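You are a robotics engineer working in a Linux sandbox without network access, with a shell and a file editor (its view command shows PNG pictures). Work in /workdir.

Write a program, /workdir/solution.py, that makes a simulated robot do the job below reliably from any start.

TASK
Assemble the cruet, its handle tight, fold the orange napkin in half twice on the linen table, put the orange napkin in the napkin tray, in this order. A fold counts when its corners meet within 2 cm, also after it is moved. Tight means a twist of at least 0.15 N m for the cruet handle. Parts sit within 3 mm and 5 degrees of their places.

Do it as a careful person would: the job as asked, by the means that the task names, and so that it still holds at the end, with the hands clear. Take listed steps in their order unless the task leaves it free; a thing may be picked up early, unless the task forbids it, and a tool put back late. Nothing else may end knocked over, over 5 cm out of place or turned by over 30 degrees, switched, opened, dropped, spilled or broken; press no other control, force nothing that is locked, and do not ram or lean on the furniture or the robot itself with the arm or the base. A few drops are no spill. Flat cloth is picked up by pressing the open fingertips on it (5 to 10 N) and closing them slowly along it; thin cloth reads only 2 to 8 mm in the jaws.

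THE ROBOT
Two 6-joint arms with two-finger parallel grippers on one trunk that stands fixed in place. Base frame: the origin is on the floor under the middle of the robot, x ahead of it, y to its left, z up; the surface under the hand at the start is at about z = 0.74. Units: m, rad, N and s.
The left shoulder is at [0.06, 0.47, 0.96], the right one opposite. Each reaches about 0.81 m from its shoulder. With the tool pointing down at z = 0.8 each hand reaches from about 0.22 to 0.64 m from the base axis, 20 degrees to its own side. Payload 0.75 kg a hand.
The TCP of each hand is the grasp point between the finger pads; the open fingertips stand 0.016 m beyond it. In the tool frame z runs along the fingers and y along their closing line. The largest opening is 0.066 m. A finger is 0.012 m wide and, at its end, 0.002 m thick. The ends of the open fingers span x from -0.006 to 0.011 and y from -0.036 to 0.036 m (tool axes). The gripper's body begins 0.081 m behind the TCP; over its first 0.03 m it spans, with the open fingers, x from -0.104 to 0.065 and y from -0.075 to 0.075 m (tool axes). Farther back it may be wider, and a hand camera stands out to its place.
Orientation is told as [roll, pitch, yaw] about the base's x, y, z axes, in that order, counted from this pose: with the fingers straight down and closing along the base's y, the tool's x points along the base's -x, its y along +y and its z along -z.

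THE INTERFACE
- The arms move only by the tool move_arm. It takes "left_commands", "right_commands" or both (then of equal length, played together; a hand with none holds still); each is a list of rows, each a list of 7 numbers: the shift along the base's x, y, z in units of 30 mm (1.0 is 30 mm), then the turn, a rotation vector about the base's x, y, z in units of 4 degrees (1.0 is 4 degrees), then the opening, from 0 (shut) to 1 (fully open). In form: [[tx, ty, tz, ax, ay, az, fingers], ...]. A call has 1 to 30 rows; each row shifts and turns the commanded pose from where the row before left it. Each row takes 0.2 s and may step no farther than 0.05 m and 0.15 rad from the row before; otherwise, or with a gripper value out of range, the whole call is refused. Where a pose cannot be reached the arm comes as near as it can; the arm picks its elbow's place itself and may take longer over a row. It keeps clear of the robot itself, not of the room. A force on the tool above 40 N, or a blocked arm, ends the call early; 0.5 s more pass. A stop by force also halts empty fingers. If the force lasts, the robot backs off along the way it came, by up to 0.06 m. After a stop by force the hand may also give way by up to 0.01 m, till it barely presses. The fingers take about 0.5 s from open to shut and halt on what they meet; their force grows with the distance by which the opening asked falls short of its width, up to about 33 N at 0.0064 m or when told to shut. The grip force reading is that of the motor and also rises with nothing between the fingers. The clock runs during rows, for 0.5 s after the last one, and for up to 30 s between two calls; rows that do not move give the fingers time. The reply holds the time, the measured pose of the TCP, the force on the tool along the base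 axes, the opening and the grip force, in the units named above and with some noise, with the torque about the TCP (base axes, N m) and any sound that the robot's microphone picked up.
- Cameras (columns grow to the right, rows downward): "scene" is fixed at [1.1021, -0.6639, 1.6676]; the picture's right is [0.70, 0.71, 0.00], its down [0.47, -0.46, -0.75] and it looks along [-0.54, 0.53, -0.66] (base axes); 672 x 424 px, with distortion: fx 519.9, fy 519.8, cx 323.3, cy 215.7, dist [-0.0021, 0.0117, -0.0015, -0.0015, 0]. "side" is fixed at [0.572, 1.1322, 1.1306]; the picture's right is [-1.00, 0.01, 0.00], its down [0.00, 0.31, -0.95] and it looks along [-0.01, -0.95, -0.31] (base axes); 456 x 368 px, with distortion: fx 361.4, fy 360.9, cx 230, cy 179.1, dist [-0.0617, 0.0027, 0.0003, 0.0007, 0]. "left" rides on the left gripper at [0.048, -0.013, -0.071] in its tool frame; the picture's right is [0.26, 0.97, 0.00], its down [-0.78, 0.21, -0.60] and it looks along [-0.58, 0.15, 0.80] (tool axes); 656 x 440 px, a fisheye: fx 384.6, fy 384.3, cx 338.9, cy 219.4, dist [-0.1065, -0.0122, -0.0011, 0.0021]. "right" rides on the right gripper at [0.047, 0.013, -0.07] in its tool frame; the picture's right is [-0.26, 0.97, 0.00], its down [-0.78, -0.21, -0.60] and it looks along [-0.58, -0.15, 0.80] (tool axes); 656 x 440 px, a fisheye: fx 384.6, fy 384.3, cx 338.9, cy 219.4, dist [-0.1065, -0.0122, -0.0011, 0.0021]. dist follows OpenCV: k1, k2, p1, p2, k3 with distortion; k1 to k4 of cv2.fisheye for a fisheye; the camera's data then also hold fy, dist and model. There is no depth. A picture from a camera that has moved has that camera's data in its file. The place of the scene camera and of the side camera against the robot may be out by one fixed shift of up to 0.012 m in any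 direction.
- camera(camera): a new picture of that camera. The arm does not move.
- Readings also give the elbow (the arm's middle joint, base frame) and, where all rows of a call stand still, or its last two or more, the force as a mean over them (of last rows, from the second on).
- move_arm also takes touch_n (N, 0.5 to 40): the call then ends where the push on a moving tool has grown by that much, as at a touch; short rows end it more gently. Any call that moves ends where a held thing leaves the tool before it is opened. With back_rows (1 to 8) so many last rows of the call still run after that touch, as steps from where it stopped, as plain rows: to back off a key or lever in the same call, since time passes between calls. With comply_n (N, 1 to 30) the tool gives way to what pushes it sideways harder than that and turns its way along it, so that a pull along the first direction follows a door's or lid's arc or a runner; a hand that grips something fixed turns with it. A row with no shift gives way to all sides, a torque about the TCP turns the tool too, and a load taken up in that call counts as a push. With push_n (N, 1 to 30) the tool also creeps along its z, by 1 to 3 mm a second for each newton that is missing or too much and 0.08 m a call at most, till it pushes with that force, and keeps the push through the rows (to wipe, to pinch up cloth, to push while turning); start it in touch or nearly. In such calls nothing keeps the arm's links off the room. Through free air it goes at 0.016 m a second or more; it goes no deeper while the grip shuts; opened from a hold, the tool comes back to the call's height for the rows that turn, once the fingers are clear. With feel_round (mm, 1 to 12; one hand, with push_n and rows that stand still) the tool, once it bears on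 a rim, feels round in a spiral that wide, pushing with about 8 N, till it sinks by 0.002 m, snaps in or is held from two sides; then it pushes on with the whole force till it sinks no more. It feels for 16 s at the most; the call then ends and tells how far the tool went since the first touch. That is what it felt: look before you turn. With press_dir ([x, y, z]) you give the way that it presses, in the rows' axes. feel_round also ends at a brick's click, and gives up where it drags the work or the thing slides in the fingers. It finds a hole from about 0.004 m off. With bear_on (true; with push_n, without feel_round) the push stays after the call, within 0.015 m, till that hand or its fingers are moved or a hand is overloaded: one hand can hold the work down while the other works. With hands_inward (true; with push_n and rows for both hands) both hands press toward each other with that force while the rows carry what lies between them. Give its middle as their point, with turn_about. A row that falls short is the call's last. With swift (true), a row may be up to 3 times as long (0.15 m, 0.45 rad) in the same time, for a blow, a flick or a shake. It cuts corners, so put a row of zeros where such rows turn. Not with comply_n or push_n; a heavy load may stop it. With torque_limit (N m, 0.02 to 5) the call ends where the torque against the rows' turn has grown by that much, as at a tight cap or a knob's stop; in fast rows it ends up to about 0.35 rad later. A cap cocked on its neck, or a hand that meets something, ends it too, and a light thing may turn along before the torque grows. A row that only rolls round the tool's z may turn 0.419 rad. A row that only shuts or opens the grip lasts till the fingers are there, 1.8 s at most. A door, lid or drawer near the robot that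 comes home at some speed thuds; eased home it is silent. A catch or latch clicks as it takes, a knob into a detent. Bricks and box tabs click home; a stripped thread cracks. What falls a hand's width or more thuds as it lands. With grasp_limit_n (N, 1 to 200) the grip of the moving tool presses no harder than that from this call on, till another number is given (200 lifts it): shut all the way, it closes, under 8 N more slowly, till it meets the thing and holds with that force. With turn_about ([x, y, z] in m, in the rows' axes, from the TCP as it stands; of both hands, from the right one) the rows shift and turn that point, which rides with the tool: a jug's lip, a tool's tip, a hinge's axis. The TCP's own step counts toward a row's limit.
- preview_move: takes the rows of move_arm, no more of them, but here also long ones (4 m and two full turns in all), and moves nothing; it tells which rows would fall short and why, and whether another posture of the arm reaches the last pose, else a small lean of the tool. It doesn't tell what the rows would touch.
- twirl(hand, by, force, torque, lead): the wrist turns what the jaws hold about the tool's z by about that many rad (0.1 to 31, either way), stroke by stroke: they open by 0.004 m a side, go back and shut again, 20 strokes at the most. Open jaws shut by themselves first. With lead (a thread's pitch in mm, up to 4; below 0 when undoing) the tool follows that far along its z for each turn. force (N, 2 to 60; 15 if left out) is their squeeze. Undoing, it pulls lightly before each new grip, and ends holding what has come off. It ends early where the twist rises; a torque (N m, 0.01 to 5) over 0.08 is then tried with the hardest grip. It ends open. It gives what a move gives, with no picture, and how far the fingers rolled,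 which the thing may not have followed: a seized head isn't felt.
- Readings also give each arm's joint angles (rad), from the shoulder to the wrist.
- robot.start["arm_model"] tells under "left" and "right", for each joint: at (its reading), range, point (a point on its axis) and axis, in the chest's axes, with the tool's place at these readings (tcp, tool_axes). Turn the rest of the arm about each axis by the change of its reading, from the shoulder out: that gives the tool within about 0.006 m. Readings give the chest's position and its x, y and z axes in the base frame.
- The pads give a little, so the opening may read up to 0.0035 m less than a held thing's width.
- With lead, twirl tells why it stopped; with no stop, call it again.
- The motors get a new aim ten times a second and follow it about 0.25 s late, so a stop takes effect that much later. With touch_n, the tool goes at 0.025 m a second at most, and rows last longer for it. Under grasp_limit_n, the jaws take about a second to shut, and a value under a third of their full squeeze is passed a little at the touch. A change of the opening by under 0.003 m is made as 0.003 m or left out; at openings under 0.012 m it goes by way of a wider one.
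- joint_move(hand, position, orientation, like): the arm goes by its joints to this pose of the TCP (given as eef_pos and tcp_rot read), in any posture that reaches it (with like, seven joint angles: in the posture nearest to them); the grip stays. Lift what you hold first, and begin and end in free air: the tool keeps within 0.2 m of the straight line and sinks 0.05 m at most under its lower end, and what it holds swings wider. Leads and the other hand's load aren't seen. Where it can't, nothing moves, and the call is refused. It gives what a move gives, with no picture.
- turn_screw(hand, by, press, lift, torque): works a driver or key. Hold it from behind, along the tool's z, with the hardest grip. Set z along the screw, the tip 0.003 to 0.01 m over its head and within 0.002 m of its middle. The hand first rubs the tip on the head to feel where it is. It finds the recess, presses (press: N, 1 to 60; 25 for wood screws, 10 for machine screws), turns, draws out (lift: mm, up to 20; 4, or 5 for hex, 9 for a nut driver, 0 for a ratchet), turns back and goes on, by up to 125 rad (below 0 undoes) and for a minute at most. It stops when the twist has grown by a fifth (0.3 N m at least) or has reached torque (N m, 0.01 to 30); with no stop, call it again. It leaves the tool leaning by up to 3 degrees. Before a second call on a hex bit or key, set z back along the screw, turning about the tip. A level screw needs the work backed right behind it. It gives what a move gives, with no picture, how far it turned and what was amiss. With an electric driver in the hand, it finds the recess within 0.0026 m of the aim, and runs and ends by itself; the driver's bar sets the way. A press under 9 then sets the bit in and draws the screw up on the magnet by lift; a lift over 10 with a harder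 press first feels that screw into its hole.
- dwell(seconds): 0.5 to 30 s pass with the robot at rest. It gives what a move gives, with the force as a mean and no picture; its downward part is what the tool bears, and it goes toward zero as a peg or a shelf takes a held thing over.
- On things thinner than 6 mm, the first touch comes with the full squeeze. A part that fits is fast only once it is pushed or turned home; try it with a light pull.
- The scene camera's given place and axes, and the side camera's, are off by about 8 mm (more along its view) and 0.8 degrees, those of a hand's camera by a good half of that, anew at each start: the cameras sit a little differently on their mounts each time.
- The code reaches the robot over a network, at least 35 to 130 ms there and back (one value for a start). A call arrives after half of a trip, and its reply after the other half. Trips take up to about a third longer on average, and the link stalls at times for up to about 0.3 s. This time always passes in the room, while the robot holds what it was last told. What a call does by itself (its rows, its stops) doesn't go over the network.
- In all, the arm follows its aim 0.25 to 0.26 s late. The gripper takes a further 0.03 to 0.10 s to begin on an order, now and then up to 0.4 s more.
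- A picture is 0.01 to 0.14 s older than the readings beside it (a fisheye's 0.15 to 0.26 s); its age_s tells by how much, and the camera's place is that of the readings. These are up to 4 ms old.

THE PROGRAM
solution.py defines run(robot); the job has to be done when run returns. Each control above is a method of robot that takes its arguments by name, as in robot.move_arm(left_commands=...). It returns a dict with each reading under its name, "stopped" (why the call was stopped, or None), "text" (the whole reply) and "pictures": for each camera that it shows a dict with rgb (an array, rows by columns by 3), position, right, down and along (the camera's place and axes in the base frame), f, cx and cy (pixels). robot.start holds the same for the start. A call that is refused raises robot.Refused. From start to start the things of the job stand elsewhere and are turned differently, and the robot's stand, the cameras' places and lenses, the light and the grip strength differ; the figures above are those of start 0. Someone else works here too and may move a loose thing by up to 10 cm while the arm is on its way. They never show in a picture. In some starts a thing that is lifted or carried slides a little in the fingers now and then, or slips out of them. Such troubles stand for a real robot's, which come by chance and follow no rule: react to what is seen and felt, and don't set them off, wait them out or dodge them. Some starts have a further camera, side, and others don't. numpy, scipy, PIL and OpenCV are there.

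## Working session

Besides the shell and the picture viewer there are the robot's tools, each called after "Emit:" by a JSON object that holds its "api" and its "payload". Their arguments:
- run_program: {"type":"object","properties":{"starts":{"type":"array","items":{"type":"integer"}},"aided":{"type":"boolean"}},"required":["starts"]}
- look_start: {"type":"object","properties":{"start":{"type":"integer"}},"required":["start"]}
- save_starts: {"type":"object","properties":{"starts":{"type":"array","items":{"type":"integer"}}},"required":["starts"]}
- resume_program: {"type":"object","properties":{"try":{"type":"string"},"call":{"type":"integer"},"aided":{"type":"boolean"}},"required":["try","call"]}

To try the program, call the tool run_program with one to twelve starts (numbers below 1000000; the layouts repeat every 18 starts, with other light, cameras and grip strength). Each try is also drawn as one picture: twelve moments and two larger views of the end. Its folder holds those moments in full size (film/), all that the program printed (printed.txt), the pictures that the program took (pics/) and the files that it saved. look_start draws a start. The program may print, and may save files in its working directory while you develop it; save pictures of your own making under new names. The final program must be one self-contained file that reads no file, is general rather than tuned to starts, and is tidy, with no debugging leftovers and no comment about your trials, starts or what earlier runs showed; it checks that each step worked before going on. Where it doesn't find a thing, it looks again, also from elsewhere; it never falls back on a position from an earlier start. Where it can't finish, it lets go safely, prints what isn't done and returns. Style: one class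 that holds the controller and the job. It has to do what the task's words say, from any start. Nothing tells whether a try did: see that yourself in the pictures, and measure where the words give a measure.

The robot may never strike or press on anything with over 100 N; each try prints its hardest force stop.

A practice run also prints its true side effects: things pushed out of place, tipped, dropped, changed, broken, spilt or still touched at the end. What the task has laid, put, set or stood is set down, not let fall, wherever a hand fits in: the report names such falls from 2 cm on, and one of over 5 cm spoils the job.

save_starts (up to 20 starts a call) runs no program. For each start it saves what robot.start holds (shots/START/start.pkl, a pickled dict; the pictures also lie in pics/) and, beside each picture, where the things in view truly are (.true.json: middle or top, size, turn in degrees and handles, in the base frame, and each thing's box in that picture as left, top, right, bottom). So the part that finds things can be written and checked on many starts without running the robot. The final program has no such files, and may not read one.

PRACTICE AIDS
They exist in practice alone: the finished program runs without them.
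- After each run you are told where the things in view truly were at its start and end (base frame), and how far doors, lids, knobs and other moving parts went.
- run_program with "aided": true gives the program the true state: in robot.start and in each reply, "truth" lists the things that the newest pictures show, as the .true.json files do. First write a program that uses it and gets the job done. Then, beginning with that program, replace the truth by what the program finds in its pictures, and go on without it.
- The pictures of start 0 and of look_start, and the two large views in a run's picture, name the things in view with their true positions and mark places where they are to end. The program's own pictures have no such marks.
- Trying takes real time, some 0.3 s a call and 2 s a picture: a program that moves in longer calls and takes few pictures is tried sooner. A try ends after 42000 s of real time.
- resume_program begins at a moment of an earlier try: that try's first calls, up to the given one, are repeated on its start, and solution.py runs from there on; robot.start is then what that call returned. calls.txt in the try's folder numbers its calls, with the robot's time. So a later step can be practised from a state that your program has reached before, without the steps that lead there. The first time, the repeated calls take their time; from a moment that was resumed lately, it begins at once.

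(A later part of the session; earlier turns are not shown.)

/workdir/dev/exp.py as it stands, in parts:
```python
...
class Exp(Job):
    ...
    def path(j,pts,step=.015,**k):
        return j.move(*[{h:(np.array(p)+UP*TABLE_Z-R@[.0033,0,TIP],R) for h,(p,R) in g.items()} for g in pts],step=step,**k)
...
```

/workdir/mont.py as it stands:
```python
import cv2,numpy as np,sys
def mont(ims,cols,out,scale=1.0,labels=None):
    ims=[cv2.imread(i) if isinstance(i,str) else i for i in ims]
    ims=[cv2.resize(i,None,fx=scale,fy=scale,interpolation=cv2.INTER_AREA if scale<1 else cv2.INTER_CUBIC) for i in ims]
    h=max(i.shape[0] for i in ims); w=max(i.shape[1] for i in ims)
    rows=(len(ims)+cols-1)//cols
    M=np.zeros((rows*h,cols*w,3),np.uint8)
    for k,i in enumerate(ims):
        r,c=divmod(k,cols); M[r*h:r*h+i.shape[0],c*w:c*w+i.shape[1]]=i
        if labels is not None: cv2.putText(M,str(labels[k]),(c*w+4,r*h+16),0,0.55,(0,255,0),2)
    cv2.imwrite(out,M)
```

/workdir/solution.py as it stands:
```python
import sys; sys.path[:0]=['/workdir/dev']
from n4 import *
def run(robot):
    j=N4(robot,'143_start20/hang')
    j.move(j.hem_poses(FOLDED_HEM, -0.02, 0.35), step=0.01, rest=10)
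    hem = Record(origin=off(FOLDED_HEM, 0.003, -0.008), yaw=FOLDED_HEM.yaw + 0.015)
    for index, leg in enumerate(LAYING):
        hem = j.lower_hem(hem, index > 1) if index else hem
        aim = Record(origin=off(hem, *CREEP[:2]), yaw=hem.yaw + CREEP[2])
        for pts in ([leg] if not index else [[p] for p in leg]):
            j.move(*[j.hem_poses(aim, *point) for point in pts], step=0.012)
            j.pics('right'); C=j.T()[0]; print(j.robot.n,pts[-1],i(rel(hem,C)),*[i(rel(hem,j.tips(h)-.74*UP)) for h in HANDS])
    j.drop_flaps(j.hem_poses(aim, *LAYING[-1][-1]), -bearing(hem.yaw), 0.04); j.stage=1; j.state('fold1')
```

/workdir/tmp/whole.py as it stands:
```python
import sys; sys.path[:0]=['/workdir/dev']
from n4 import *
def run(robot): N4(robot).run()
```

```bash
cd /workdir && cp job.py solution.py && cat dev/n4.py | head -120
```

```text
"""tracing on top of the napkin pipeline"""
from tr import *
import os,job
del Exp.tips
def variant():
    n=int(open('/workdir/tmp/variant').read()); open('/workdir/tmp/variant','w').write(str(n+1)); return n
def i(v): return str(np.round(np.array(v)*1e3).astype(int).tolist()).replace(', ',',')
def rel(f,p): return (p-at_height(f.origin,0))@turn(UP*f.yaw)
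_fit=job.fit_edges
class N4(Trace):
    grips={}; stage=0; limit=.035; busy=('orange napkin',)
    def __init__(j,robot,state=None):
        super().__init__(robot,state)
        for h in HANDS: j.arms[h].ranges=np.array([[-3.054,3.054],[-1.815,1.2217],[.035,3.107],[-3.054,3.054],[-1.83,2.199],[-3.054,3.054]])
        def fit(views,frame,path,*a):
            r=_fit(views,frame,path,*a); C=j.T(False)[0]
            if not r: print(f'[{j.robot.n}] NO FIT',i(rel(frame,C))); return r
            K=np.array(path)[1:-1]; Q=rel(r,C)
            print(f'[{j.robot.n}] fit {r.merit:.2f} moved',i(rel(frame,r.origin)[:2]),i(r.yaw-frame.yaw),'true',*[f'{k}'+i(Q[k,:2]-p) for p in K for k in range(4) if norm(Q[k]-[*p,0])<.03]); j.frame=r
            return r
        job.fit_edges=fit
    def watch(j):
        j.busy=tuple(set(j.busy)|{'orange napkin'}); super().watch()
    def T(j,new=True):
        if new: j.robot.camera(camera='scene')
        t=j.robot.true('orange napkin')
        return (np.array(t['own_corners'])-UP*.74,t['top_z']-.74) if t else (np.zeros((4,3)),0)
    def W(j): return 'w'+i([j.width(h)*10 for h in HANDS])
    def state(j,l,yaw=None,new=True):
        C,top=j.T(new); M=turn(UP*(j.frame.yaw if yaw is None else yaw))[:,:2]
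        pairs=((0,3),(1,2)) if j.stage<2 else ((3,2),(0,2),(1,2),(0,3),(0,1),(3,1)); g=max(norm(C[a]-C[b]) for a,b in pairs)
        print(f'[{j.robot.n}] ##',l,*[f'{a}-{b}'+i((C[a]-C[b])@M) for a,b in pairs[:3]],'z',i(C[:,2]),'gap',i(g),'top',i(top))
        return g
    def C(j,l,*cams):
        j.pics(*cams); C,top=j.T(); print(f'[{j.robot.n}]',l,i(C),j.W(),*[h[0]+i(j.tips(h)-UP*.74) for h in HANDS]); return C+UP*.74
    def held_at(j,hand,new=False):
        C=j.T(new)[0]+UP*.74; return hand[0]+' '+' '.join(f'{k}'+i((C[k]-j.tips(hand))@j.pose(hand)[1]) for k in range(4) if norm(C[k]-j.tips(hand))<.07 and C[k,2]>.746)
    def find_napkin(j,*a,**k):
        n=super().find_napkin(*a,**k); C=j.T(False)[0]
        print(f'[{j.robot.n}] found',i(n.corners[:,:2]),'size',i(n.size),'yaw',round(n.yaw,2),'fill',round(n.area/n.size.prod(),2),'err',i([e for e in (norm((C-c)[:,:2]).min() for c in n.corners) if e<.06])); return n
    def find_tray(j):
        t=super().find_tray(); T=j.robot.true('napkin tray'); print(f'[{j.robot.n}] tray',round(t.merit,2),i(t.origin),round(np.degrees(t.yaw)),T and (i(T['centre']),T['yaw'])); return t
    def shut_on_lower_finger(j,h,corner,style):
        C=j.T(False)[0]; Q=rel(corner,C)
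        print(f'[{j.robot.n}] margin',i(j.grips[h].margin),'moved',i(rel(corner,j.frame.origin)[1]),'tip',i(rel(corner,j.tips(h)-UP*.74-(j.width(h)/2+.002)*upper_side(j.pose(h)[1]))),*[f'{k}'+i(Q[k]) for k in range(4) if norm(Q[k])<.07]); return super().shut_on_lower_finger(h,corner,style)
    def shut(j,h,*a):
        super().shut(h,*a); print(f'[{j.robot.n}] shut',j.W(),j.held_at(h,True))
    def set_down(j):
        print(f'[{j.robot.n}] FAIL set_down',sys.exc_info()[1]); super().set_down()
    def check_unmoved(j,hands):
        P=j.napkin.points[None,::5]; V=[]; look=j.look; j.look=lambda c:V.append(look(c)) or V[-1]
        try: super().check_unmoved(hands)
        finally: del j.look; v=sum(cloth_votes(x,P)/norm(P-x.place) for x in V); print(f'[{j.robot.n}] unmoved {np.mean(v<0):.3f} {np.mean(v>0):.2f}')
    def first_fold(j): j.save('cruet'); super().first_fold()
    def take_fold(j,*a):
        j.args=a; j.save('pair'); super().take_fold(*a)
    def take_hem(j,hem):
        j.hem=hem; j.save('take'); return super().take_hem(hem)
    def hang(j):
        j.save('two'); super().hang(); print('span',i(j.span),j.W(),j.held_at('left',True),j.held_at('right')); j.save('hang')
    def drop_flaps(j,poses,*a):
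        j.T(); print(f'[{j.robot.n}] drop',j.W(),*[j.held_at(h)+' at'+i(rel(j.frame,j.tips(h))-UP*.74) for h in poses],i(rel(j.frame,j.T(False)[0])[1:3]) if j.stage==1 else ''); super().drop_flaps(poses,*a)
    def lay_folded(j,*a):
        r=super().lay_folded(*a); j.stage=1; j.state('fold1'); j.save('fold1'); return r
    def flip_end(j,*a):
        j.args=a; j.save('held2'); r=super().flip_end(*a); j.stage=2; j.state(f'fold2 span {j.span:.3f}'); j.save('fold2'); return r
    def top_view(j):
        c=j.robot.true('orange napkin')['centre']; j.set_opening(HANDS,.066,1)
        j.move({'left':j.holding('left',np.array([c[0]-.06,c[1]+.07,.92]),pointing_down(-.9)),'right':j.holding('right',np.array([.3,-.24,.97]),pointing_down(.9))},step=.04); j.pics('left'); print('TOP',j.robot.n)
    def scoop(j,*a):
        super().scoop(*a)
        if j.stage==2: j.state('held3',new=False)
    def lay_in_tray(j,*a):
        j.state('held4'); j.args=a; j.save('held4')
        super().lay_in_tray(*a); j.move({'left':viewpoint(at_height(a[1].origin,TABLE_Z),.2,0,.06)}); j.pics('left'); j.state('tray',0); print(j.robot.true('napkin tray')['centre'],i(np.array(j.robot.true('orange napkin')['corners'])-a[1].origin))
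```

Emit:
{"api": "run_program", "payload": {"starts": [27,29,22,30]}}

```text
start 27: the program ran to its end; ended at 730 s after 447 calls; force stops 0; side effects: none; picture: runs/153_start27/film.png
truly, at the start (base frame, m): salt pot middle [0.355, -0.272, 0.775], turned -90.0 degrees; pepper pot middle [0.355, -0.342, 0.775], turned -90.0 degrees; oregano pot middle [0.433, -0.45, 0.775], turned -90.0 degrees; mustard pot middle [0.352, -0.418, 0.775], turned -90.0 degrees; cruet column middle [0.5, -0.45, 0.771], turned -90.0 degrees; cruet handle middle [0.55, -0.42, 0.764], turned -90.0 degrees; orange napkin middle [0.502, -0.036, 0.741], its own corners [[0.314, 0.132, 0.741], [0.338, -0.223, 0.741], [0.688, -0.199, 0.741], [0.666, 0.147, 0.741]], 97% lying open; linen table top [0.545, -0.02, 0.74], turned -90.0 degrees; napkin tray top [0.445, 0.32, 0.745], turned -90.0 degrees; cruet tray middle [0.445, -0.36, 0.746], turned -90.0 degrees; cruet stand middle [0.489, -0.324, 0.783], turned -90.0 degrees
truly, at the end (base frame, m): salt pot middle [0.519, -0.356, 0.787], turned -152.0 degrees; pepper pot middle [0.523, -0.29, 0.787], turned -113.0 degrees; oregano pot middle [0.456, -0.286, 0.787], turned -109.0 degrees; mustard pot middle [0.454, -0.352, 0.787], turned -69.0 degrees; cruet column middle [0.488, -0.321, 0.783], turned -104.0 degrees; cruet handle middle [0.488, -0.321, 0.831], turned -64.0 degrees; orange napkin middle [0.448, 0.324, 0.747], its own corners [[0.537, 0.245, 0.749], [0.532, 0.239, 0.747], [0.534, 0.238, 0.746], [0.532, 0.244, 0.75]], 26% lying open; linen table top [0.545, -0.02, 0.74], turned -90.0 degrees; napkin tray top [0.445, 0.32, 0.745], turned -90.0 degrees; napkin tray middle [0.445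, 0.32, 0.755], turned -90.0 degrees; cruet tray middle [0.445, -0.359, 0.746], turned -90.0 degrees; cruet stand middle [0.488, -0.321, 0.783], turned -93.0 degrees
The cruet is assembled and the folded napkin lies in its tray.

start 29: the program ran to its end; ended at 615 s after 395 calls; force stops 0; side effects: none; picture: runs/153_start29/film.png
truly, at the start (base frame, m): salt pot middle [0.405, -0.272, 0.775], turned -90.0 degrees; pepper pot middle [0.405, -0.342, 0.775], turned -90.0 degrees; oregano pot middle [0.483, -0.45, 0.775], turned -90.0 degrees; mustard pot middle [0.402, -0.418, 0.775], turned -90.0 degrees; cruet column middle [0.55, -0.45, 0.771], turned -90.0 degrees; cruet handle middle [0.6, -0.42, 0.764], turned -90.0 degrees; orange napkin middle [0.471, -0.011, 0.741], its own corners [[0.311, 0.183, 0.741], [0.28, -0.171, 0.741], [0.63, -0.201, 0.741], [0.661, 0.145, 0.741]], 98% lying open; linen table top [0.595, -0.02, 0.74], turned -90.0 degrees; napkin tray top [0.495, 0.32, 0.745], turned -90.0 degrees; napkin tray middle [0.495, 0.32, 0.755], turned -90.0 degrees
truly, at the end (base frame, m): salt pot middle [0.57, -0.363, 0.787], turned -155.0 degrees; pepper pot middle [0.575, -0.298, 0.787], turned -114.0 degrees; oregano pot middle [0.509, -0.292, 0.787], turned -114.0 degrees; mustard pot middle [0.504, -0.359, 0.787], turned -70.0 degrees; cruet column middle [0.539, -0.328, 0.783], turned -104.0 degrees; cruet handle middle [0.539, -0.328, 0.831], turned -55.0 degrees; orange napkin middle [0.495, 0.296, 0.748], its own corners [[0.587, 0.224, 0.75], [0.581, 0.211, 0.747], [0.584, 0.21, 0.746], [0.581, 0.222, 0.75]], 26% lying open; linen table top [0.595, -0.02, 0.74], turned -90.0 degrees; napkin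 tray top [0.495, 0.32, 0.745], turned -90.0 degrees; napkin tray middle [0.495, 0.32, 0.755], turned -90.0 degrees; cruet tray middle [0.495, -0.361, 0.746], turned -90.0 degrees; cruet stand middle [0.539, -0.328, 0.783], turned -95.0 degrees
The cruet is assembled and the folded napkin lies in its tray.

start 22: the program ran to its end; ended at 651 s after 392 calls; force stops 0; side effects: none; picture: runs/153_start22/film.png
truly, at the start (base frame, m): salt pot middle [0.355, -0.272, 0.775], turned -90.0 degrees; pepper pot middle [0.355, -0.342, 0.775], turned -90.0 degrees; oregano pot middle [0.433, -0.45, 0.775], turned -90.0 degrees; mustard pot middle [0.352, -0.418, 0.775], turned -90.0 degrees; cruet column middle [0.5, -0.45, 0.771], turned -90.0 degrees; cruet handle middle [0.55, -0.42, 0.764], turned -90.0 degrees; orange napkin middle [0.414, -0.021, 0.741], its own corners [[0.21, 0.126, 0.741], [0.27, -0.224, 0.741], [0.616, -0.164, 0.741], [0.558, 0.178, 0.741]], 98% lying open; linen table top [0.545, -0.02, 0.74], turned -90.0 degrees; napkin tray top [0.445, 0.32, 0.745], turned -90.0 degrees; cruet tray middle [0.445, -0.36, 0.746], turned -90.0 degrees; cruet stand middle [0.489, -0.324, 0.783], turned -90.0 degrees; napkin tray middle [0.445, 0.32, 0.755], turned -90.0 degrees
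truly, at the end (base frame, m): salt pot middle [0.517, -0.358, 0.787], turned -153.0 degrees; pepper pot middle [0.521, -0.292, 0.787], turned -114.0 degrees; oregano pot middle [0.454, -0.289, 0.787], turned -108.0 degrees; mustard pot middle [0.452, -0.355, 0.787], turned -68.0 degrees; cruet column middle [0.486, -0.323, 0.783], turned -98.0 degrees; cruet handle middle [0.486, -0.323, 0.831], turned -52.0 degrees; orange napkin middle [0.437, 0.333, 0.748], its own corners [[0.523, 0.272, 0.748], [0.52, 0.262, 0.747], [0.524, 0.23, 0.746], [0.519, 0.241, 0.747]], 27% lying open; linen table top [0.545, -0.02, 0.74], turned -90.0 degrees; napkin tray top [0.445, 0.32, 0.745], turned -90.0 degrees; napkin tray middle [0.445, 0.32, 0.755], turned -90.0 degrees; cruet tray middle [0.445, -0.359, 0.746], turned -90.0 degrees; cruet stand middle [0.486, -0.323, 0.783], turned -93.0 degrees
The cruet is assembled and the folded napkin lies in its tray.

start 30: the program ran to its end; ended at 641 s after 392 calls; force stops 0; side effects: none; picture: runs/153_start30/film.png
truly, at the start (base frame, m): salt pot middle [0.355, -0.272, 0.775], turned -90.0 degrees; pepper pot middle [0.355, -0.342, 0.775], turned -90.0 degrees; oregano pot middle [0.433, -0.45, 0.775], turned -90.0 degrees; mustard pot middle [0.352, -0.418, 0.775], turned -90.0 degrees; cruet column middle [0.5, -0.45, 0.771], turned -90.0 degrees; cruet handle middle [0.55, -0.42, 0.764], turned -90.0 degrees; orange napkin middle [0.491, -0.001, 0.741], its own corners [[0.323, 0.186, 0.741], [0.307, -0.169, 0.741], [0.658, -0.184, 0.741], [0.674, 0.162, 0.741]], 98% lying open; linen table top [0.545, -0.02, 0.74], turned -90.0 degrees; napkin tray top [0.445, 0.32, 0.745], turned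 -90.0 degrees; cruet tray middle [0.445, -0.36, 0.746], turned -90.0 degrees; cruet stand middle [0.489, -0.324, 0.783], turned -90.0 degrees
truly, at the end (base frame, m): salt pot middle [0.523, -0.355, 0.787], turned -152.0 degrees; pepper pot middle [0.525, -0.289, 0.787], turned -112.0 degrees; oregano pot middle [0.459, -0.288, 0.787], turned -107.0 degrees; mustard pot middle [0.458, -0.354, 0.787], turned -62.0 degrees; cruet column middle [0.491, -0.321, 0.783], turned -103.0 degrees; cruet handle middle [0.491, -0.322, 0.831], turned -52.0 degrees; orange napkin middle [0.439, 0.324, 0.749], its own corners [[0.533, 0.247, 0.748], [0.526, 0.248, 0.747], [0.529, 0.247, 0.746], [0.526, 0.244, 0.748]], 25% lying open; linen table top [0.545, -0.02, 0.74], turned -90.0 degrees; napkin tray top [0.445, 0.32, 0.745], turned -90.0 degrees; napkin tray middle [0.445, 0.32, 0.755], turned -90.0 degrees; cruet tray middle [0.446, -0.359, 0.746], turned -90.0 degrees; cruet stand middle [0.491, -0.322, 0.783], turned -91.0 degrees
The cruet is assembled and the folded napkin lies in its tray.
```

```bash
cd /workdir && ls runs/153_start22/pics | grep png | tail -45 | tr '\n' ' '; cat tmp/pick.py; sed -n 1,200p src/10_head.py
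```

```text
275_left.png 288_right.png 291_right.png 298_left.png 302_left.png 314_scene.png 315_left.png 316_right.png 318_scene.png 319_left.png 320_right.png 327_scene.png 328_left.png 329_right.png 333_scene.png 334_left.png 335_right.png 337_left.png 339_scene.png 340_left.png 348_right.png 351_right.png 361_left.png 364_left.png 366_left.png 378_scene.png 379_left.png 380_right.png 382_scene.png 383_left.png 384_right.png 391_scene.png 392_left.png 393_right.png 395_scene.png 396_left.png 400_scene.png 401_left.png 402_right.png 404_scene.png 405_right.png 422_scene.png 430_scene.png 431_left.png 432_right.png import sys,glob,cv2,os; sys.path[:0]=['/workdir','/workdir/dev']
from mont import mont; from rec import *
# usage: pick.py cols scale run:call,call ...
ims=[]; L=[]
for a in sys.argv[3:]:
    r,cs=a.split(':'); d=glob.glob('/workdir/runs/'+r+'*')[0]; S={s['n']:s for s in shots(d)}
    for c in cs.split(','): s=S[int(c)]; ims.append(cv2.resize(s['pic']['rgb'][...,::-1].copy(),(656,440))); L.append(f"{r} {c} {s['cam']}")
mont(ims,int(sys.argv[1]),'/workdir/tmp/m.png',float(sys.argv[2]),L)
"""Assemble the cruet, fold the orange napkin twice and lay it in the napkin tray."""
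import re
from types import SimpleNamespace as Record

import cv2
import numpy as np
from scipy.optimize import least_squares
from scipy.spatial.transform import Rotation

HANDS = ("left", "right")
UP = np.array([0.0, 0.0, 1.0])
UPRIGHT = np.eye(3)
FINGERS_DOWN = np.diag([-1.0, 1.0, -1.0])
JOINTS = [0, 1, 3, 4, 5, 6]           # the readings that belong to real joints
OPENING = 0.066
TIP = 0.016                           # fingertips beyond the TCP
TIPS = np.array([0.0033, 0, TIP])     # their middle, in the tool frame
TABLE_Z = 0.74
TRAY_Z = TABLE_Z + 0.004              # floor of the cruet tray
CLOTH_Z = TABLE_Z + 0.001
SIDE = {"left": 1, "right": -1}

# A joint rests off its aim by its sag and its friction; both grow with gravity's lever (m).
SAG = np.array([0.0, 0.026, 0.018, 0.063, 0.040, 0.0])
FRICTION = np.array([0.0045, 0.001, 0.0, 0.0033, 0.0024, 0.0057])
FRICTION_BY_LEVER = np.array([0.0, 0.0154, 0.028, 0.058, 0.018, 0.0])

# How far an arm may be from its model (joints, shift, base tilt, turn of its camera), and the scene camera.
ARM_DOUBT = np.r_[np.radians([1.2, 0.5, 0.5, 3, 3, 3]), [0.004] * 3, np.radians([0.3, 0.3, 0.4, 0.4, 0.4])]
SCENE_DOUBT = np.r_[[0.01] * 3, [0.012] * 3]

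# How far a thing's place (3) and turn (3) may be from where it is expected.
ROUGH = [0.02, 0.02, 0.01, 0.06, 0.06, 0.2]
STANDING = [0.01, 0.01, 0.0015, 0.002, 0.002, 0.1]
GRIPPED = [0.005, 0.001, 0.005, 0.004, 0.04, 0.001]

# Merits of a match between a shape and a picture.
LIKELY, SURE = 0.45, 0.6
NO_MATCH = Record(merit=0.0)

# Straight edges of a finger's silhouette and two convex blocks that cover it:
# tool frame, y counted outward from the pad.
FINGER_EDGES = np.array([[(15.48, 17.39, -20), (8.2, 1.69, 16)],
                         [(7.5, 0.07, 15.86), (-1, 0.07, 15.86)],
                         [(-1.62, 0.07, 15.86), (-15.74, 3.94, -25)]]) / 1000
FINGER_BLOCKS = np.array([
    [(8.5, 0, 16), (-2, 0, 16), (8.5, 2, 16), (-2, 2, 16),
     (20, 5, -42), (20, 28, -42), (-22, 5, -42), (-22, 28, -42)],
    [(-22, 5, -42), (-22, 30, -42), (28, 6, -45), (28, 32, -45),
     (28, 7, -64), (28, 32, -64), (-32, 8, -70), (-32, 45, -70)]]) / 1000


def turned_shape(solids, circles, rims=()):
    """A thing made of upright tubes (x, y, inner r, outer r, z0, z1) with circular edges (x, y, r, z)."""
    return Record(solids=np.array(solids) / 1000, circles=np.array([*rims, *circles]) / 1000, rims=len(rims))


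def pot_shape(r):
    return turned_shape([(0, 0, 0, r, 0, 46), (0, 0, 0, 0.8 * r, 52, 58)],
                        [(0, 0, 0.8 * r, 58), (0, 0, 0.8 * r, 52), (0, 0, r, 46), (0, 0, r, 1.3)])


# grip_z: height of the fingertips on the part; seat: its place on the stand (m).
PARTS = {
    "column": Record(shape=turned_shape([(0, 0, 0, 10.3, 0, 55)], [(0, 0, 10.3, 55), (0, 0, 3.1, 55), (0, 0, 10.3, 0)]),
                     radius=0.0103, height=0.055, grip_z=0.02, seat=np.array([0, 0, 0.012]), colour="brown"),
    "handle": Record(shape=turned_shape([(0, 0, 0, 12.5, 20, 35.7), (0, 0, 0, 11, 0, 10.5), (0, 0, 0, 9, 36, 39)],
                                        [(0, 0, 12.5, 35.7), (0, 0, 12.5, 20), (0, 0, 11, 10.5), (0, 0, 11, 0)]),
                     radius=0.0125, height=0.041, grip_z=0.007, seat=np.array([0, 0, 0.067]), colour="gold"),
    "mustard": Record(shape=pot_shape(23.9), radius=0.024, height=0.062, grip_z=0.02,
                      seat=np.array([-0.0333, -0.0333, 0.012]), colour="gold"),
    "oregano": Record(shape=pot_shape(18.4), radius=0.0185, height=0.062, grip_z=0.02,
                      seat=np.array([-0.0333, 0.0333, 0.012]), colour="green"),
    "pepper": Record(shape=pot_shape(20.9), radius=0.021, height=0.062, grip_z=0.02,
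                     seat=np.array([0.0333, 0.0333, 0.012]), colour="black"),
    "salt": Record(shape=pot_shape(16), radius=0.016, height=0.062, grip_z=0.02,
                   seat=np.array([0.0333, -0.0333, 0.012]), colour="white"),
}
POTS = ("mustard", "oregano", "pepper", "salt")
RINGS = [(*PARTS[name].seat[:2] * 1000, PARTS[name].radius * 1000 + 4) for name in POTS]
RING_Z = 0.024
ROD_Z = 0.078
THREAD_Z = 0.070
CLEAR_Z = TRAY_Z + ROD_Z + 0.013      # above all of the cruet but its fitted handle
STAND_RADIUS = 0.0764
STROKE = 4.0                          # of the wrist when it screws the handle on
TIGHT = 0.25                          # twist to reach, with a margin for the noise of its reading
STAND = turned_shape(
    [(0, 0, 0, 76.4, 9, 12), (0, 0, 0, 2.8, 12, 76)] + [(x, y, r - 3.5, r, 12, 24) for x, y, r in RINGS],
    [(0, 0, 76.4, 12.3)] + [(x, y, r - inset, z) for x, y, r in RINGS for inset, z in ((3.5, 24), (0, 12.3), (3.5, 12))],
    [(x, y, r, 24) for x, y, r in RINGS])
BRASS = np.array([0.3, 0.7, -0.8])    # colour weights under which a ring's rim stands out

HALF = 0.177                          # of the napkin's side
RIM, RIM_Z = 0.23, TABLE_Z + 0.03     # the napkin tray's rim

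# Where the arms reach well: the middle of the open napkin's near hem and of the folded one's, each facing
# into the cloth, and the point to which the strip's end is drawn before it is turned over.
OPEN_HEM = Record(origin=np.array([0.352, -0.01, CLOTH_Z]), yaw=0.0)
FOLDED_HEM = Record(origin=np.array([0.456, -0.1, CLOTH_Z]), yaw=0.94)
FAR_END = Record(origin=np.array([0.48, -0.05, CLOTH_Z]), yaw=-0.25)
RAISED_CORNER = np.array([0.395, -0.115, TABLE_Z + 0.16])
STRIP = 0.168

# How the napkin lies after no, one and two folds.
SPREAD = Record(name="open", size=(2 * HALF, 2 * HALF), yaw=OPEN_HEM.yaw)
HALVED = Record(name="folded in half", size=(2 * HALF, HALF), yaw=FOLDED_HEM.yaw - np.pi / 2)
QUARTERED = Record(name="folded twice", size=(HALF, HALF), yaw=FAR_END.yaw)
CREEP = (-0.0055, -0.007, 0.009)


def under(slant, rolls, gap=0.03, opening=0.06, height=0.005, grip=(0.025, 0.024), swivel=0.0, lean=0.0,
          pitch=0.78, spin=0.0):
    """A way to slip the lower finger under a raised hem.

    slant: of the hand to the hem; rolls: of the hand as it enters and as it grips; gap: from the raised point;
    height: of the lower finger's tip; grip: how far from the corner's two edges; swivel: further slant for the grip;
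    lean: of the hand as it looks for the corner; pitch, spin: of the tool."""
    return Record(**locals())


UNDER_PLEAT = under(0.25, (0.5, 0.0), opening=0.055)
UNDER_CORNER = under(0.3, (0.6, 0.0), gap=0.078, opening=OPENING, height=0.007)
UNDER_FOLD = under(0.5, (0.4, 0.0), grip=(0.022, 0.024), swivel=0.65)
UNDER_PAIR = under(0.35, (0.55, 0.55), grip=(0.022, 0.024), lean=0.35, pitch=0.7, spin=np.pi)
UNDER_SIDE = under(0.0, (0.35, 0.0), opening=0.055, grip=(0.028, 0.085), spin=np.pi)

# Paths of the fingertips (ahead, height, pitch and the left hand's roll), with a look before each new leg.
LAYING = (((-0.02, 0.342), (0.06, 0.292), (0.16, 0.19, 0.1)),
          ((0.175, 0.128, 0.2), (0.125, 0.09, 0.5), (0.065, 0.035, 0.4, 0.1)),
          ((0.029, 0.012, 0.15),))
FLIPPING = (((-0.205, 0.17, -0.15),),
            ((-0.168, 0.158, -0.35), (-0.1, 0.092, -0.5), (-0.07, 0.06, -0.5)),
            ((-0.038, 0.022, -0.55), (-0.024, 0.006, -0.55)))
CARRYING = ((-0.17, 0.085, 0.7), (-0.06, 0.08, 0.7), (0.02, 0.05, 0.6), (0.05, 0.014, 0.3))


class Unfinished(Exception):
    """A step that could not be done."""


class Missed(Unfinished):
    """A try at the napkin that failed and may be made again."""
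```

```bash
cd /workdir && rm -f tmp/m.png; python3 tmp/pick.py 3 0.75 153_start22:314,315,316,318,319,320,327,328,329
```

```text
Traceback (most recent call last):
  File "/workdir/tmp/pick.py", line 6, in <module>
    r,cs=a.split(':'); d=glob.glob('/workdir/runs/'+r+'*')[0]; S={s['n']:s for s in shots(d)}
                                                                                    ~~~~~^^^
  File "/workdir/dev/rec.py", line 40, in shots
    for name,kw,r in load(path):
                     ~~~~^^^^^^
  File "/workdir/dev/rec.py", line 28, in load
    with open(os.path.join(path,'log.pkl'),'rb') as f:
         ~~~~^^^^^^^^^^^^^^^^^^^^^^^^^^^^^^^^^^^
FileNotFoundError: [Errno 2] No such file or directory: '/workdir/runs/153_start22/log.pkl'
```

View /workdir/tmp/m.png

```text
The path /workdir/tmp/m.png does not exist. Please provide a valid path.
```

```bash
cd /workdir && cat > tmp/pp.py <<'E'
import sys,glob,cv2,os; sys.path[:0]=['/workdir','/workdir/dev']
from mont import mont
# usage: pp.py cols scale run:call,call ...   (from the pics folder)
ims=[]; L=[]
for a in sys.argv[3:]:
    r,cs=a.split(':'); d=glob.glob('/workdir/runs/'+r+'*')[0]
    for c in cs.split(','):
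        f=glob.glob(f'{d}/pics/{int(c):03d}_*.png')[0]; ims.append(cv2.resize(cv2.imread(f),(656,440))); L.append(f"{r} {os.path.basename(f)[:-4]}")
mont(ims,int(sys.argv[1]),'/workdir/tmp/m.png',float(sys.argv[2]),L)
E
python3 tmp/pp.py 3 0.75 153_start22:314,315,316,318,319,320,327,328,329
```

```text
(no output)
```

View /workdir/tmp/m.png

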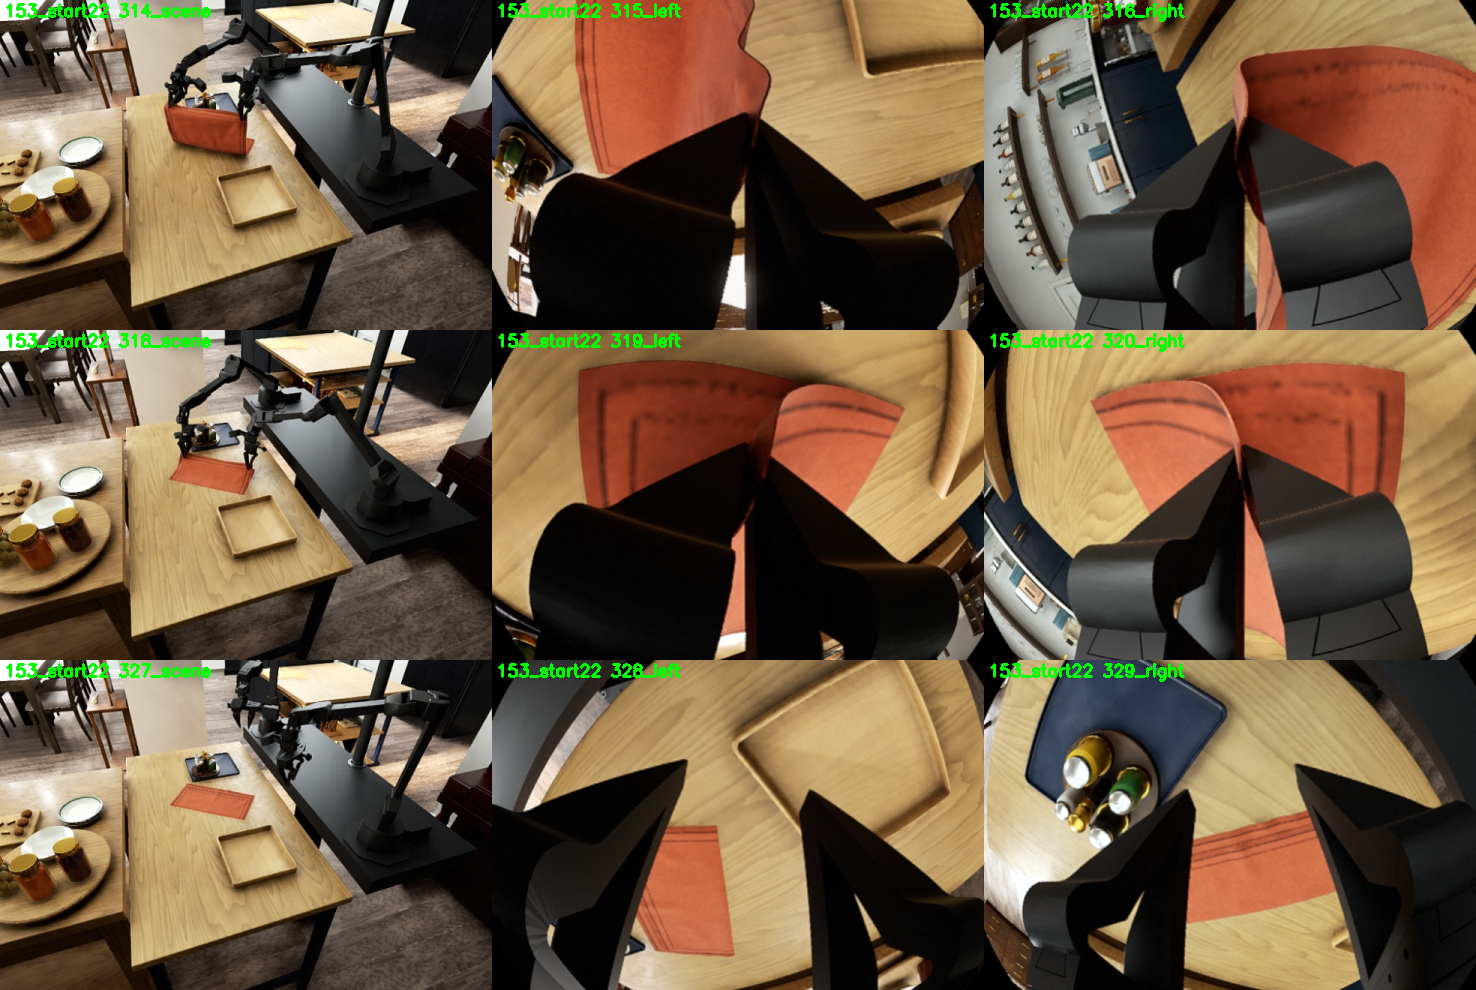

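```bash
cd /workdir && cp tmp/whole.py solution.py && cat src/60_napkin_see.py && sed -n '/^def cloth_votes/,/^def square_rim/p' src/20_geom.py
```

```text
    # ---- Seeing the napkin and its tray ----

    def stand_back(self, ahead=0.3, aside=0.24):
        self.move({hand: self.tips_at(hand, np.array([ahead, aside * SIDE[hand], TABLE_Z + 0.23]),
                                      pointing_down(-0.9 * SIDE[hand])) for hand in HANDS}, step=0.04)
        for hand in HANDS:
            self.reset_aim(hand)

    def overviews(self):
        """Pictures of the table from all cameras, with the hands somewhere else each time."""
        for spot in ((0.3, 0.24), (0.26, 0.4), (0.4, 0.45)):
            self.stand_back(*spot)
            yield [self.look(camera) for camera in ("scene", *HANDS)]

    def find_napkin(self, shape):
        """The outline of the napkin, which has to lie flat in that shape."""
        for views in self.overviews():
            self.napkin = cloth_outline(views, shape.yaw)
            if self.napkin and np.abs(self.napkin.size - shape.size - 0.008).max() < 0.036:
                return self.napkin
        raise Unfinished(f"the napkin is not seen to lie {shape.name}")

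    def check_unmoved(self, hands):
        """Before the fingers come down on the napkin, see that it still lies where it was found."""
        points = self.napkin.points[None, ::5]
        votes = sum(cloth_votes(view, points) / norm(points - view.place) for view in map(self.look, ("scene", *hands)))
        if np.mean(votes < 0) > 0.13:
            raise Missed("the napkin has been moved")

    def find_tray(self):
        """The middle of the napkin tray's rim and the way across it that leads to the left."""
        for spot, yaw in (((0.45, 0.3), 0.0), ((0.45, 0.3), -1.57), ((0.45, 0.45), 0.0), ((0.6, 0.3), 0.0)):
            self.move({"left": viewpoint(at_height(spot, TABLE_Z), 0.25, yaw, 0.13)}, step=0.04)
            tray = square_rim([self.look("scene"), self.look("left")], at_height(spot, RIM_Z))
            if tray:
                return tray
        raise Unfinished("the napkin tray is not to be seen")

def cloth_votes(view, grid):
    """For each point of a grid: 1 where the view shows orange cloth, -1 where it shows wood, else 0."""
    pixels = project(view, grid)
    rgb = sample(cv2.GaussianBlur(view.rgb, (0, 0), 0.8), pixels)
    hue, saturation, value = hsv(rgb)
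    exposure = rgb[..., 0] / max(222.0, np.percentile(view.rgb[..., 0], 99.5))
    limit = np.minimum(np.interp(exposure, [0.3, 0.55, 0.9, 0.96, 1.0], [20, 22.5, 27, 29.5, 35]), parting_hue(view))
    cloth = (hue > 3) & (hue < limit) & (saturation > 0.42) & (value > 0.2)
    wood = (hue >= limit) & (hue < 70) & (value > 0.2)
    return (cloth.astype(np.float32) - wood) * (sample(view.free, pixels) > 0.99)


def largest_patch(mask):
    """The largest connected patch of a mask, with its holes filled."""
    mask = cv2.morphologyEx(mask.astype(np.uint8), cv2.MORPH_CLOSE, np.ones((3, 3)))
    mask = cv2.morphologyEx(mask, cv2.MORPH_OPEN, np.ones((3, 3)))
    contours = cv2.findContours(mask, cv2.RETR_EXTERNAL, cv2.CHAIN_APPROX_NONE)[0]
    patch = np.zeros_like(mask)
    if contours:
        cv2.drawContours(patch, [max(contours, key=cv2.contourArea)], 0, 1, -1)
    return patch


def cloth_corner(view, near, inward, radius):
    """The cloth's corner within radius of near, where two edges leave in about the two inward directions, or None."""
    grid = level_grid(near, radius + 0.06, 0.001)
    patch = largest_patch(cloth_votes(view, grid) > 0)
    open_view = cv2.erode(sample(view.free, project(view, grid)), np.ones((7, 7)), borderValue=0) > 0.99
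    rim = grid[(cv2.morphologyEx(patch, cv2.MORPH_GRADIENT, np.ones((3, 3))) > 0) & open_view][:, :2]
    close = rim[norm(rim - near[:2]) < radius]
    if len(close) < 20:
        return None
    ways = np.array(inward)[:, :2]
    corner = close[(close @ ways.sum(0)).argmin()]
    for band in (0.35, 0.15, 0.1):
        normals, levels = [], []
        for index, way in enumerate(ways):
            along, across = (rim - corner) @ way, (rim - corner) @ [-way[1], way[0]]
            edge = rim[(along > 0.004) & (along < 0.06) & (np.abs(across) < 0.002 + band * along)]
            if len(edge) < 12:
                return None
            if np.ptp(edge @ way) > 0.025:
                line = np.linalg.svd(edge - edge.mean(0), full_matrices=False)[2][0]
                ways[index] = line * np.sign(line @ way)
            normals.append(np.array([-way[1], way[0]]))
            levels.append(normals[-1] @ edge.mean(0))
        if abs(ways[0] @ ways[1]) > 0.5:
            return None
        corner = np.linalg.solve(normals, levels)
    return at_height(corner, near[2])


def cloth_slopes(view, grid):
    """On a grid, vectors up to 1 long that point from wood into cloth where the view shows the two meet."""
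    votes = cloth_votes(view, grid)
    cloth, wood = [cv2.GaussianBlur(np.float32(votes * sign > 0), (0, 0), 2) for sign in (1, -1)]
    return unit(np.stack(np.gradient(cloth - wood), -1)) * 4 * (cloth * wood)[..., None]


def fit_edges(views, frame, path, radius, swing):
    """Shift and turn a frame until a path in it has the cloth on its left and wood on its right; None if it hasn't."""
    step, best, path = 0.0015, NO_MATCH, np.array(path)
    runs = [np.linspace(start, end, int(norm(end - start) / 0.005) + 1)[1:-1] for start, end in zip(path, path[1:])]
    points = np.vstack(runs)
    normals = np.vstack([np.tile(unit(run[1] - run[0]) @ [[0, 1], [-1, 0]], (len(run), 1)) for run in runs])
    grid = level_grid(at_height(frame.origin, CLOTH_Z), step * np.ceil((radius + norm(path).max()) / step + 2), step)
    slopes = sum(cloth_slopes(view, grid) * (0.3 / (0.1 + norm(grid - view.place)))[..., None] for view in views)
    shifts = level_grid(np.zeros(3), step * round(radius / step), step)
    for yaw in frame.yaw + np.linspace(-swing, swing, 41):
        spin = turn(UP * yaw)[:2, :2]
        cells = np.round(points @ spin.T / step).astype(int) + (len(grid) - len(shifts)) // 2
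        merits = np.mean([slopes[x:x + len(shifts), y:y + len(shifts)] @ normal
                          for (x, y), normal in zip(cells, normals @ spin.T)], 0) - 0.3 * norm(shifts)
        if merits.max() > best.merit:
            best = Record(merit=merits.max(), yaw=yaw, origin=frame.origin + shifts.reshape(-1, 3)[merits.argmax()])
    return best if best.merit > 0.25 else None


def inward_ways(corners, index):
    return unit(corners[[index - 1, (index + 1) % 4]] - corners[index])


def cloth_outline(views, facing):
    """The cloth's points, area, turn and corners (near left, near right, far right, far left), or None."""
    grid = level_grid(np.array([0.5, 0.05, CLOTH_Z]), 0.45, 0.002)
    votes = sum(cloth_votes(view, grid) / norm(grid - view.place) ** 3 for view in views)
    points = grid[largest_patch(votes > 0) > 0]
    if len(points) < 2000:
        return None
    yaw = nearest_quarter(np.radians(cv2.minAreaRect(np.float32(points[:, :2] * 1000))[2]), facing)
    diagonals = np.array([[-1, 1, 0], [-1, -1, 0], [1, -1, 0], [1, 1, 0]]) @ turn(UP * yaw).T
    return Record(points=points, area=len(points) * 0.002 ** 2, yaw=yaw, corners=points[(points @ diagonals.T).argmax(0)],
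                  size=np.ptp(points @ turn(UP * yaw), axis=0)[:2])


def nearest_quarter(yaw, facing):
    """Of a square's four directions, the one nearest to facing."""
    return facing + (yaw - facing + np.pi / 4) % (np.pi / 2) - np.pi / 4


def square_rim(views, near):
```

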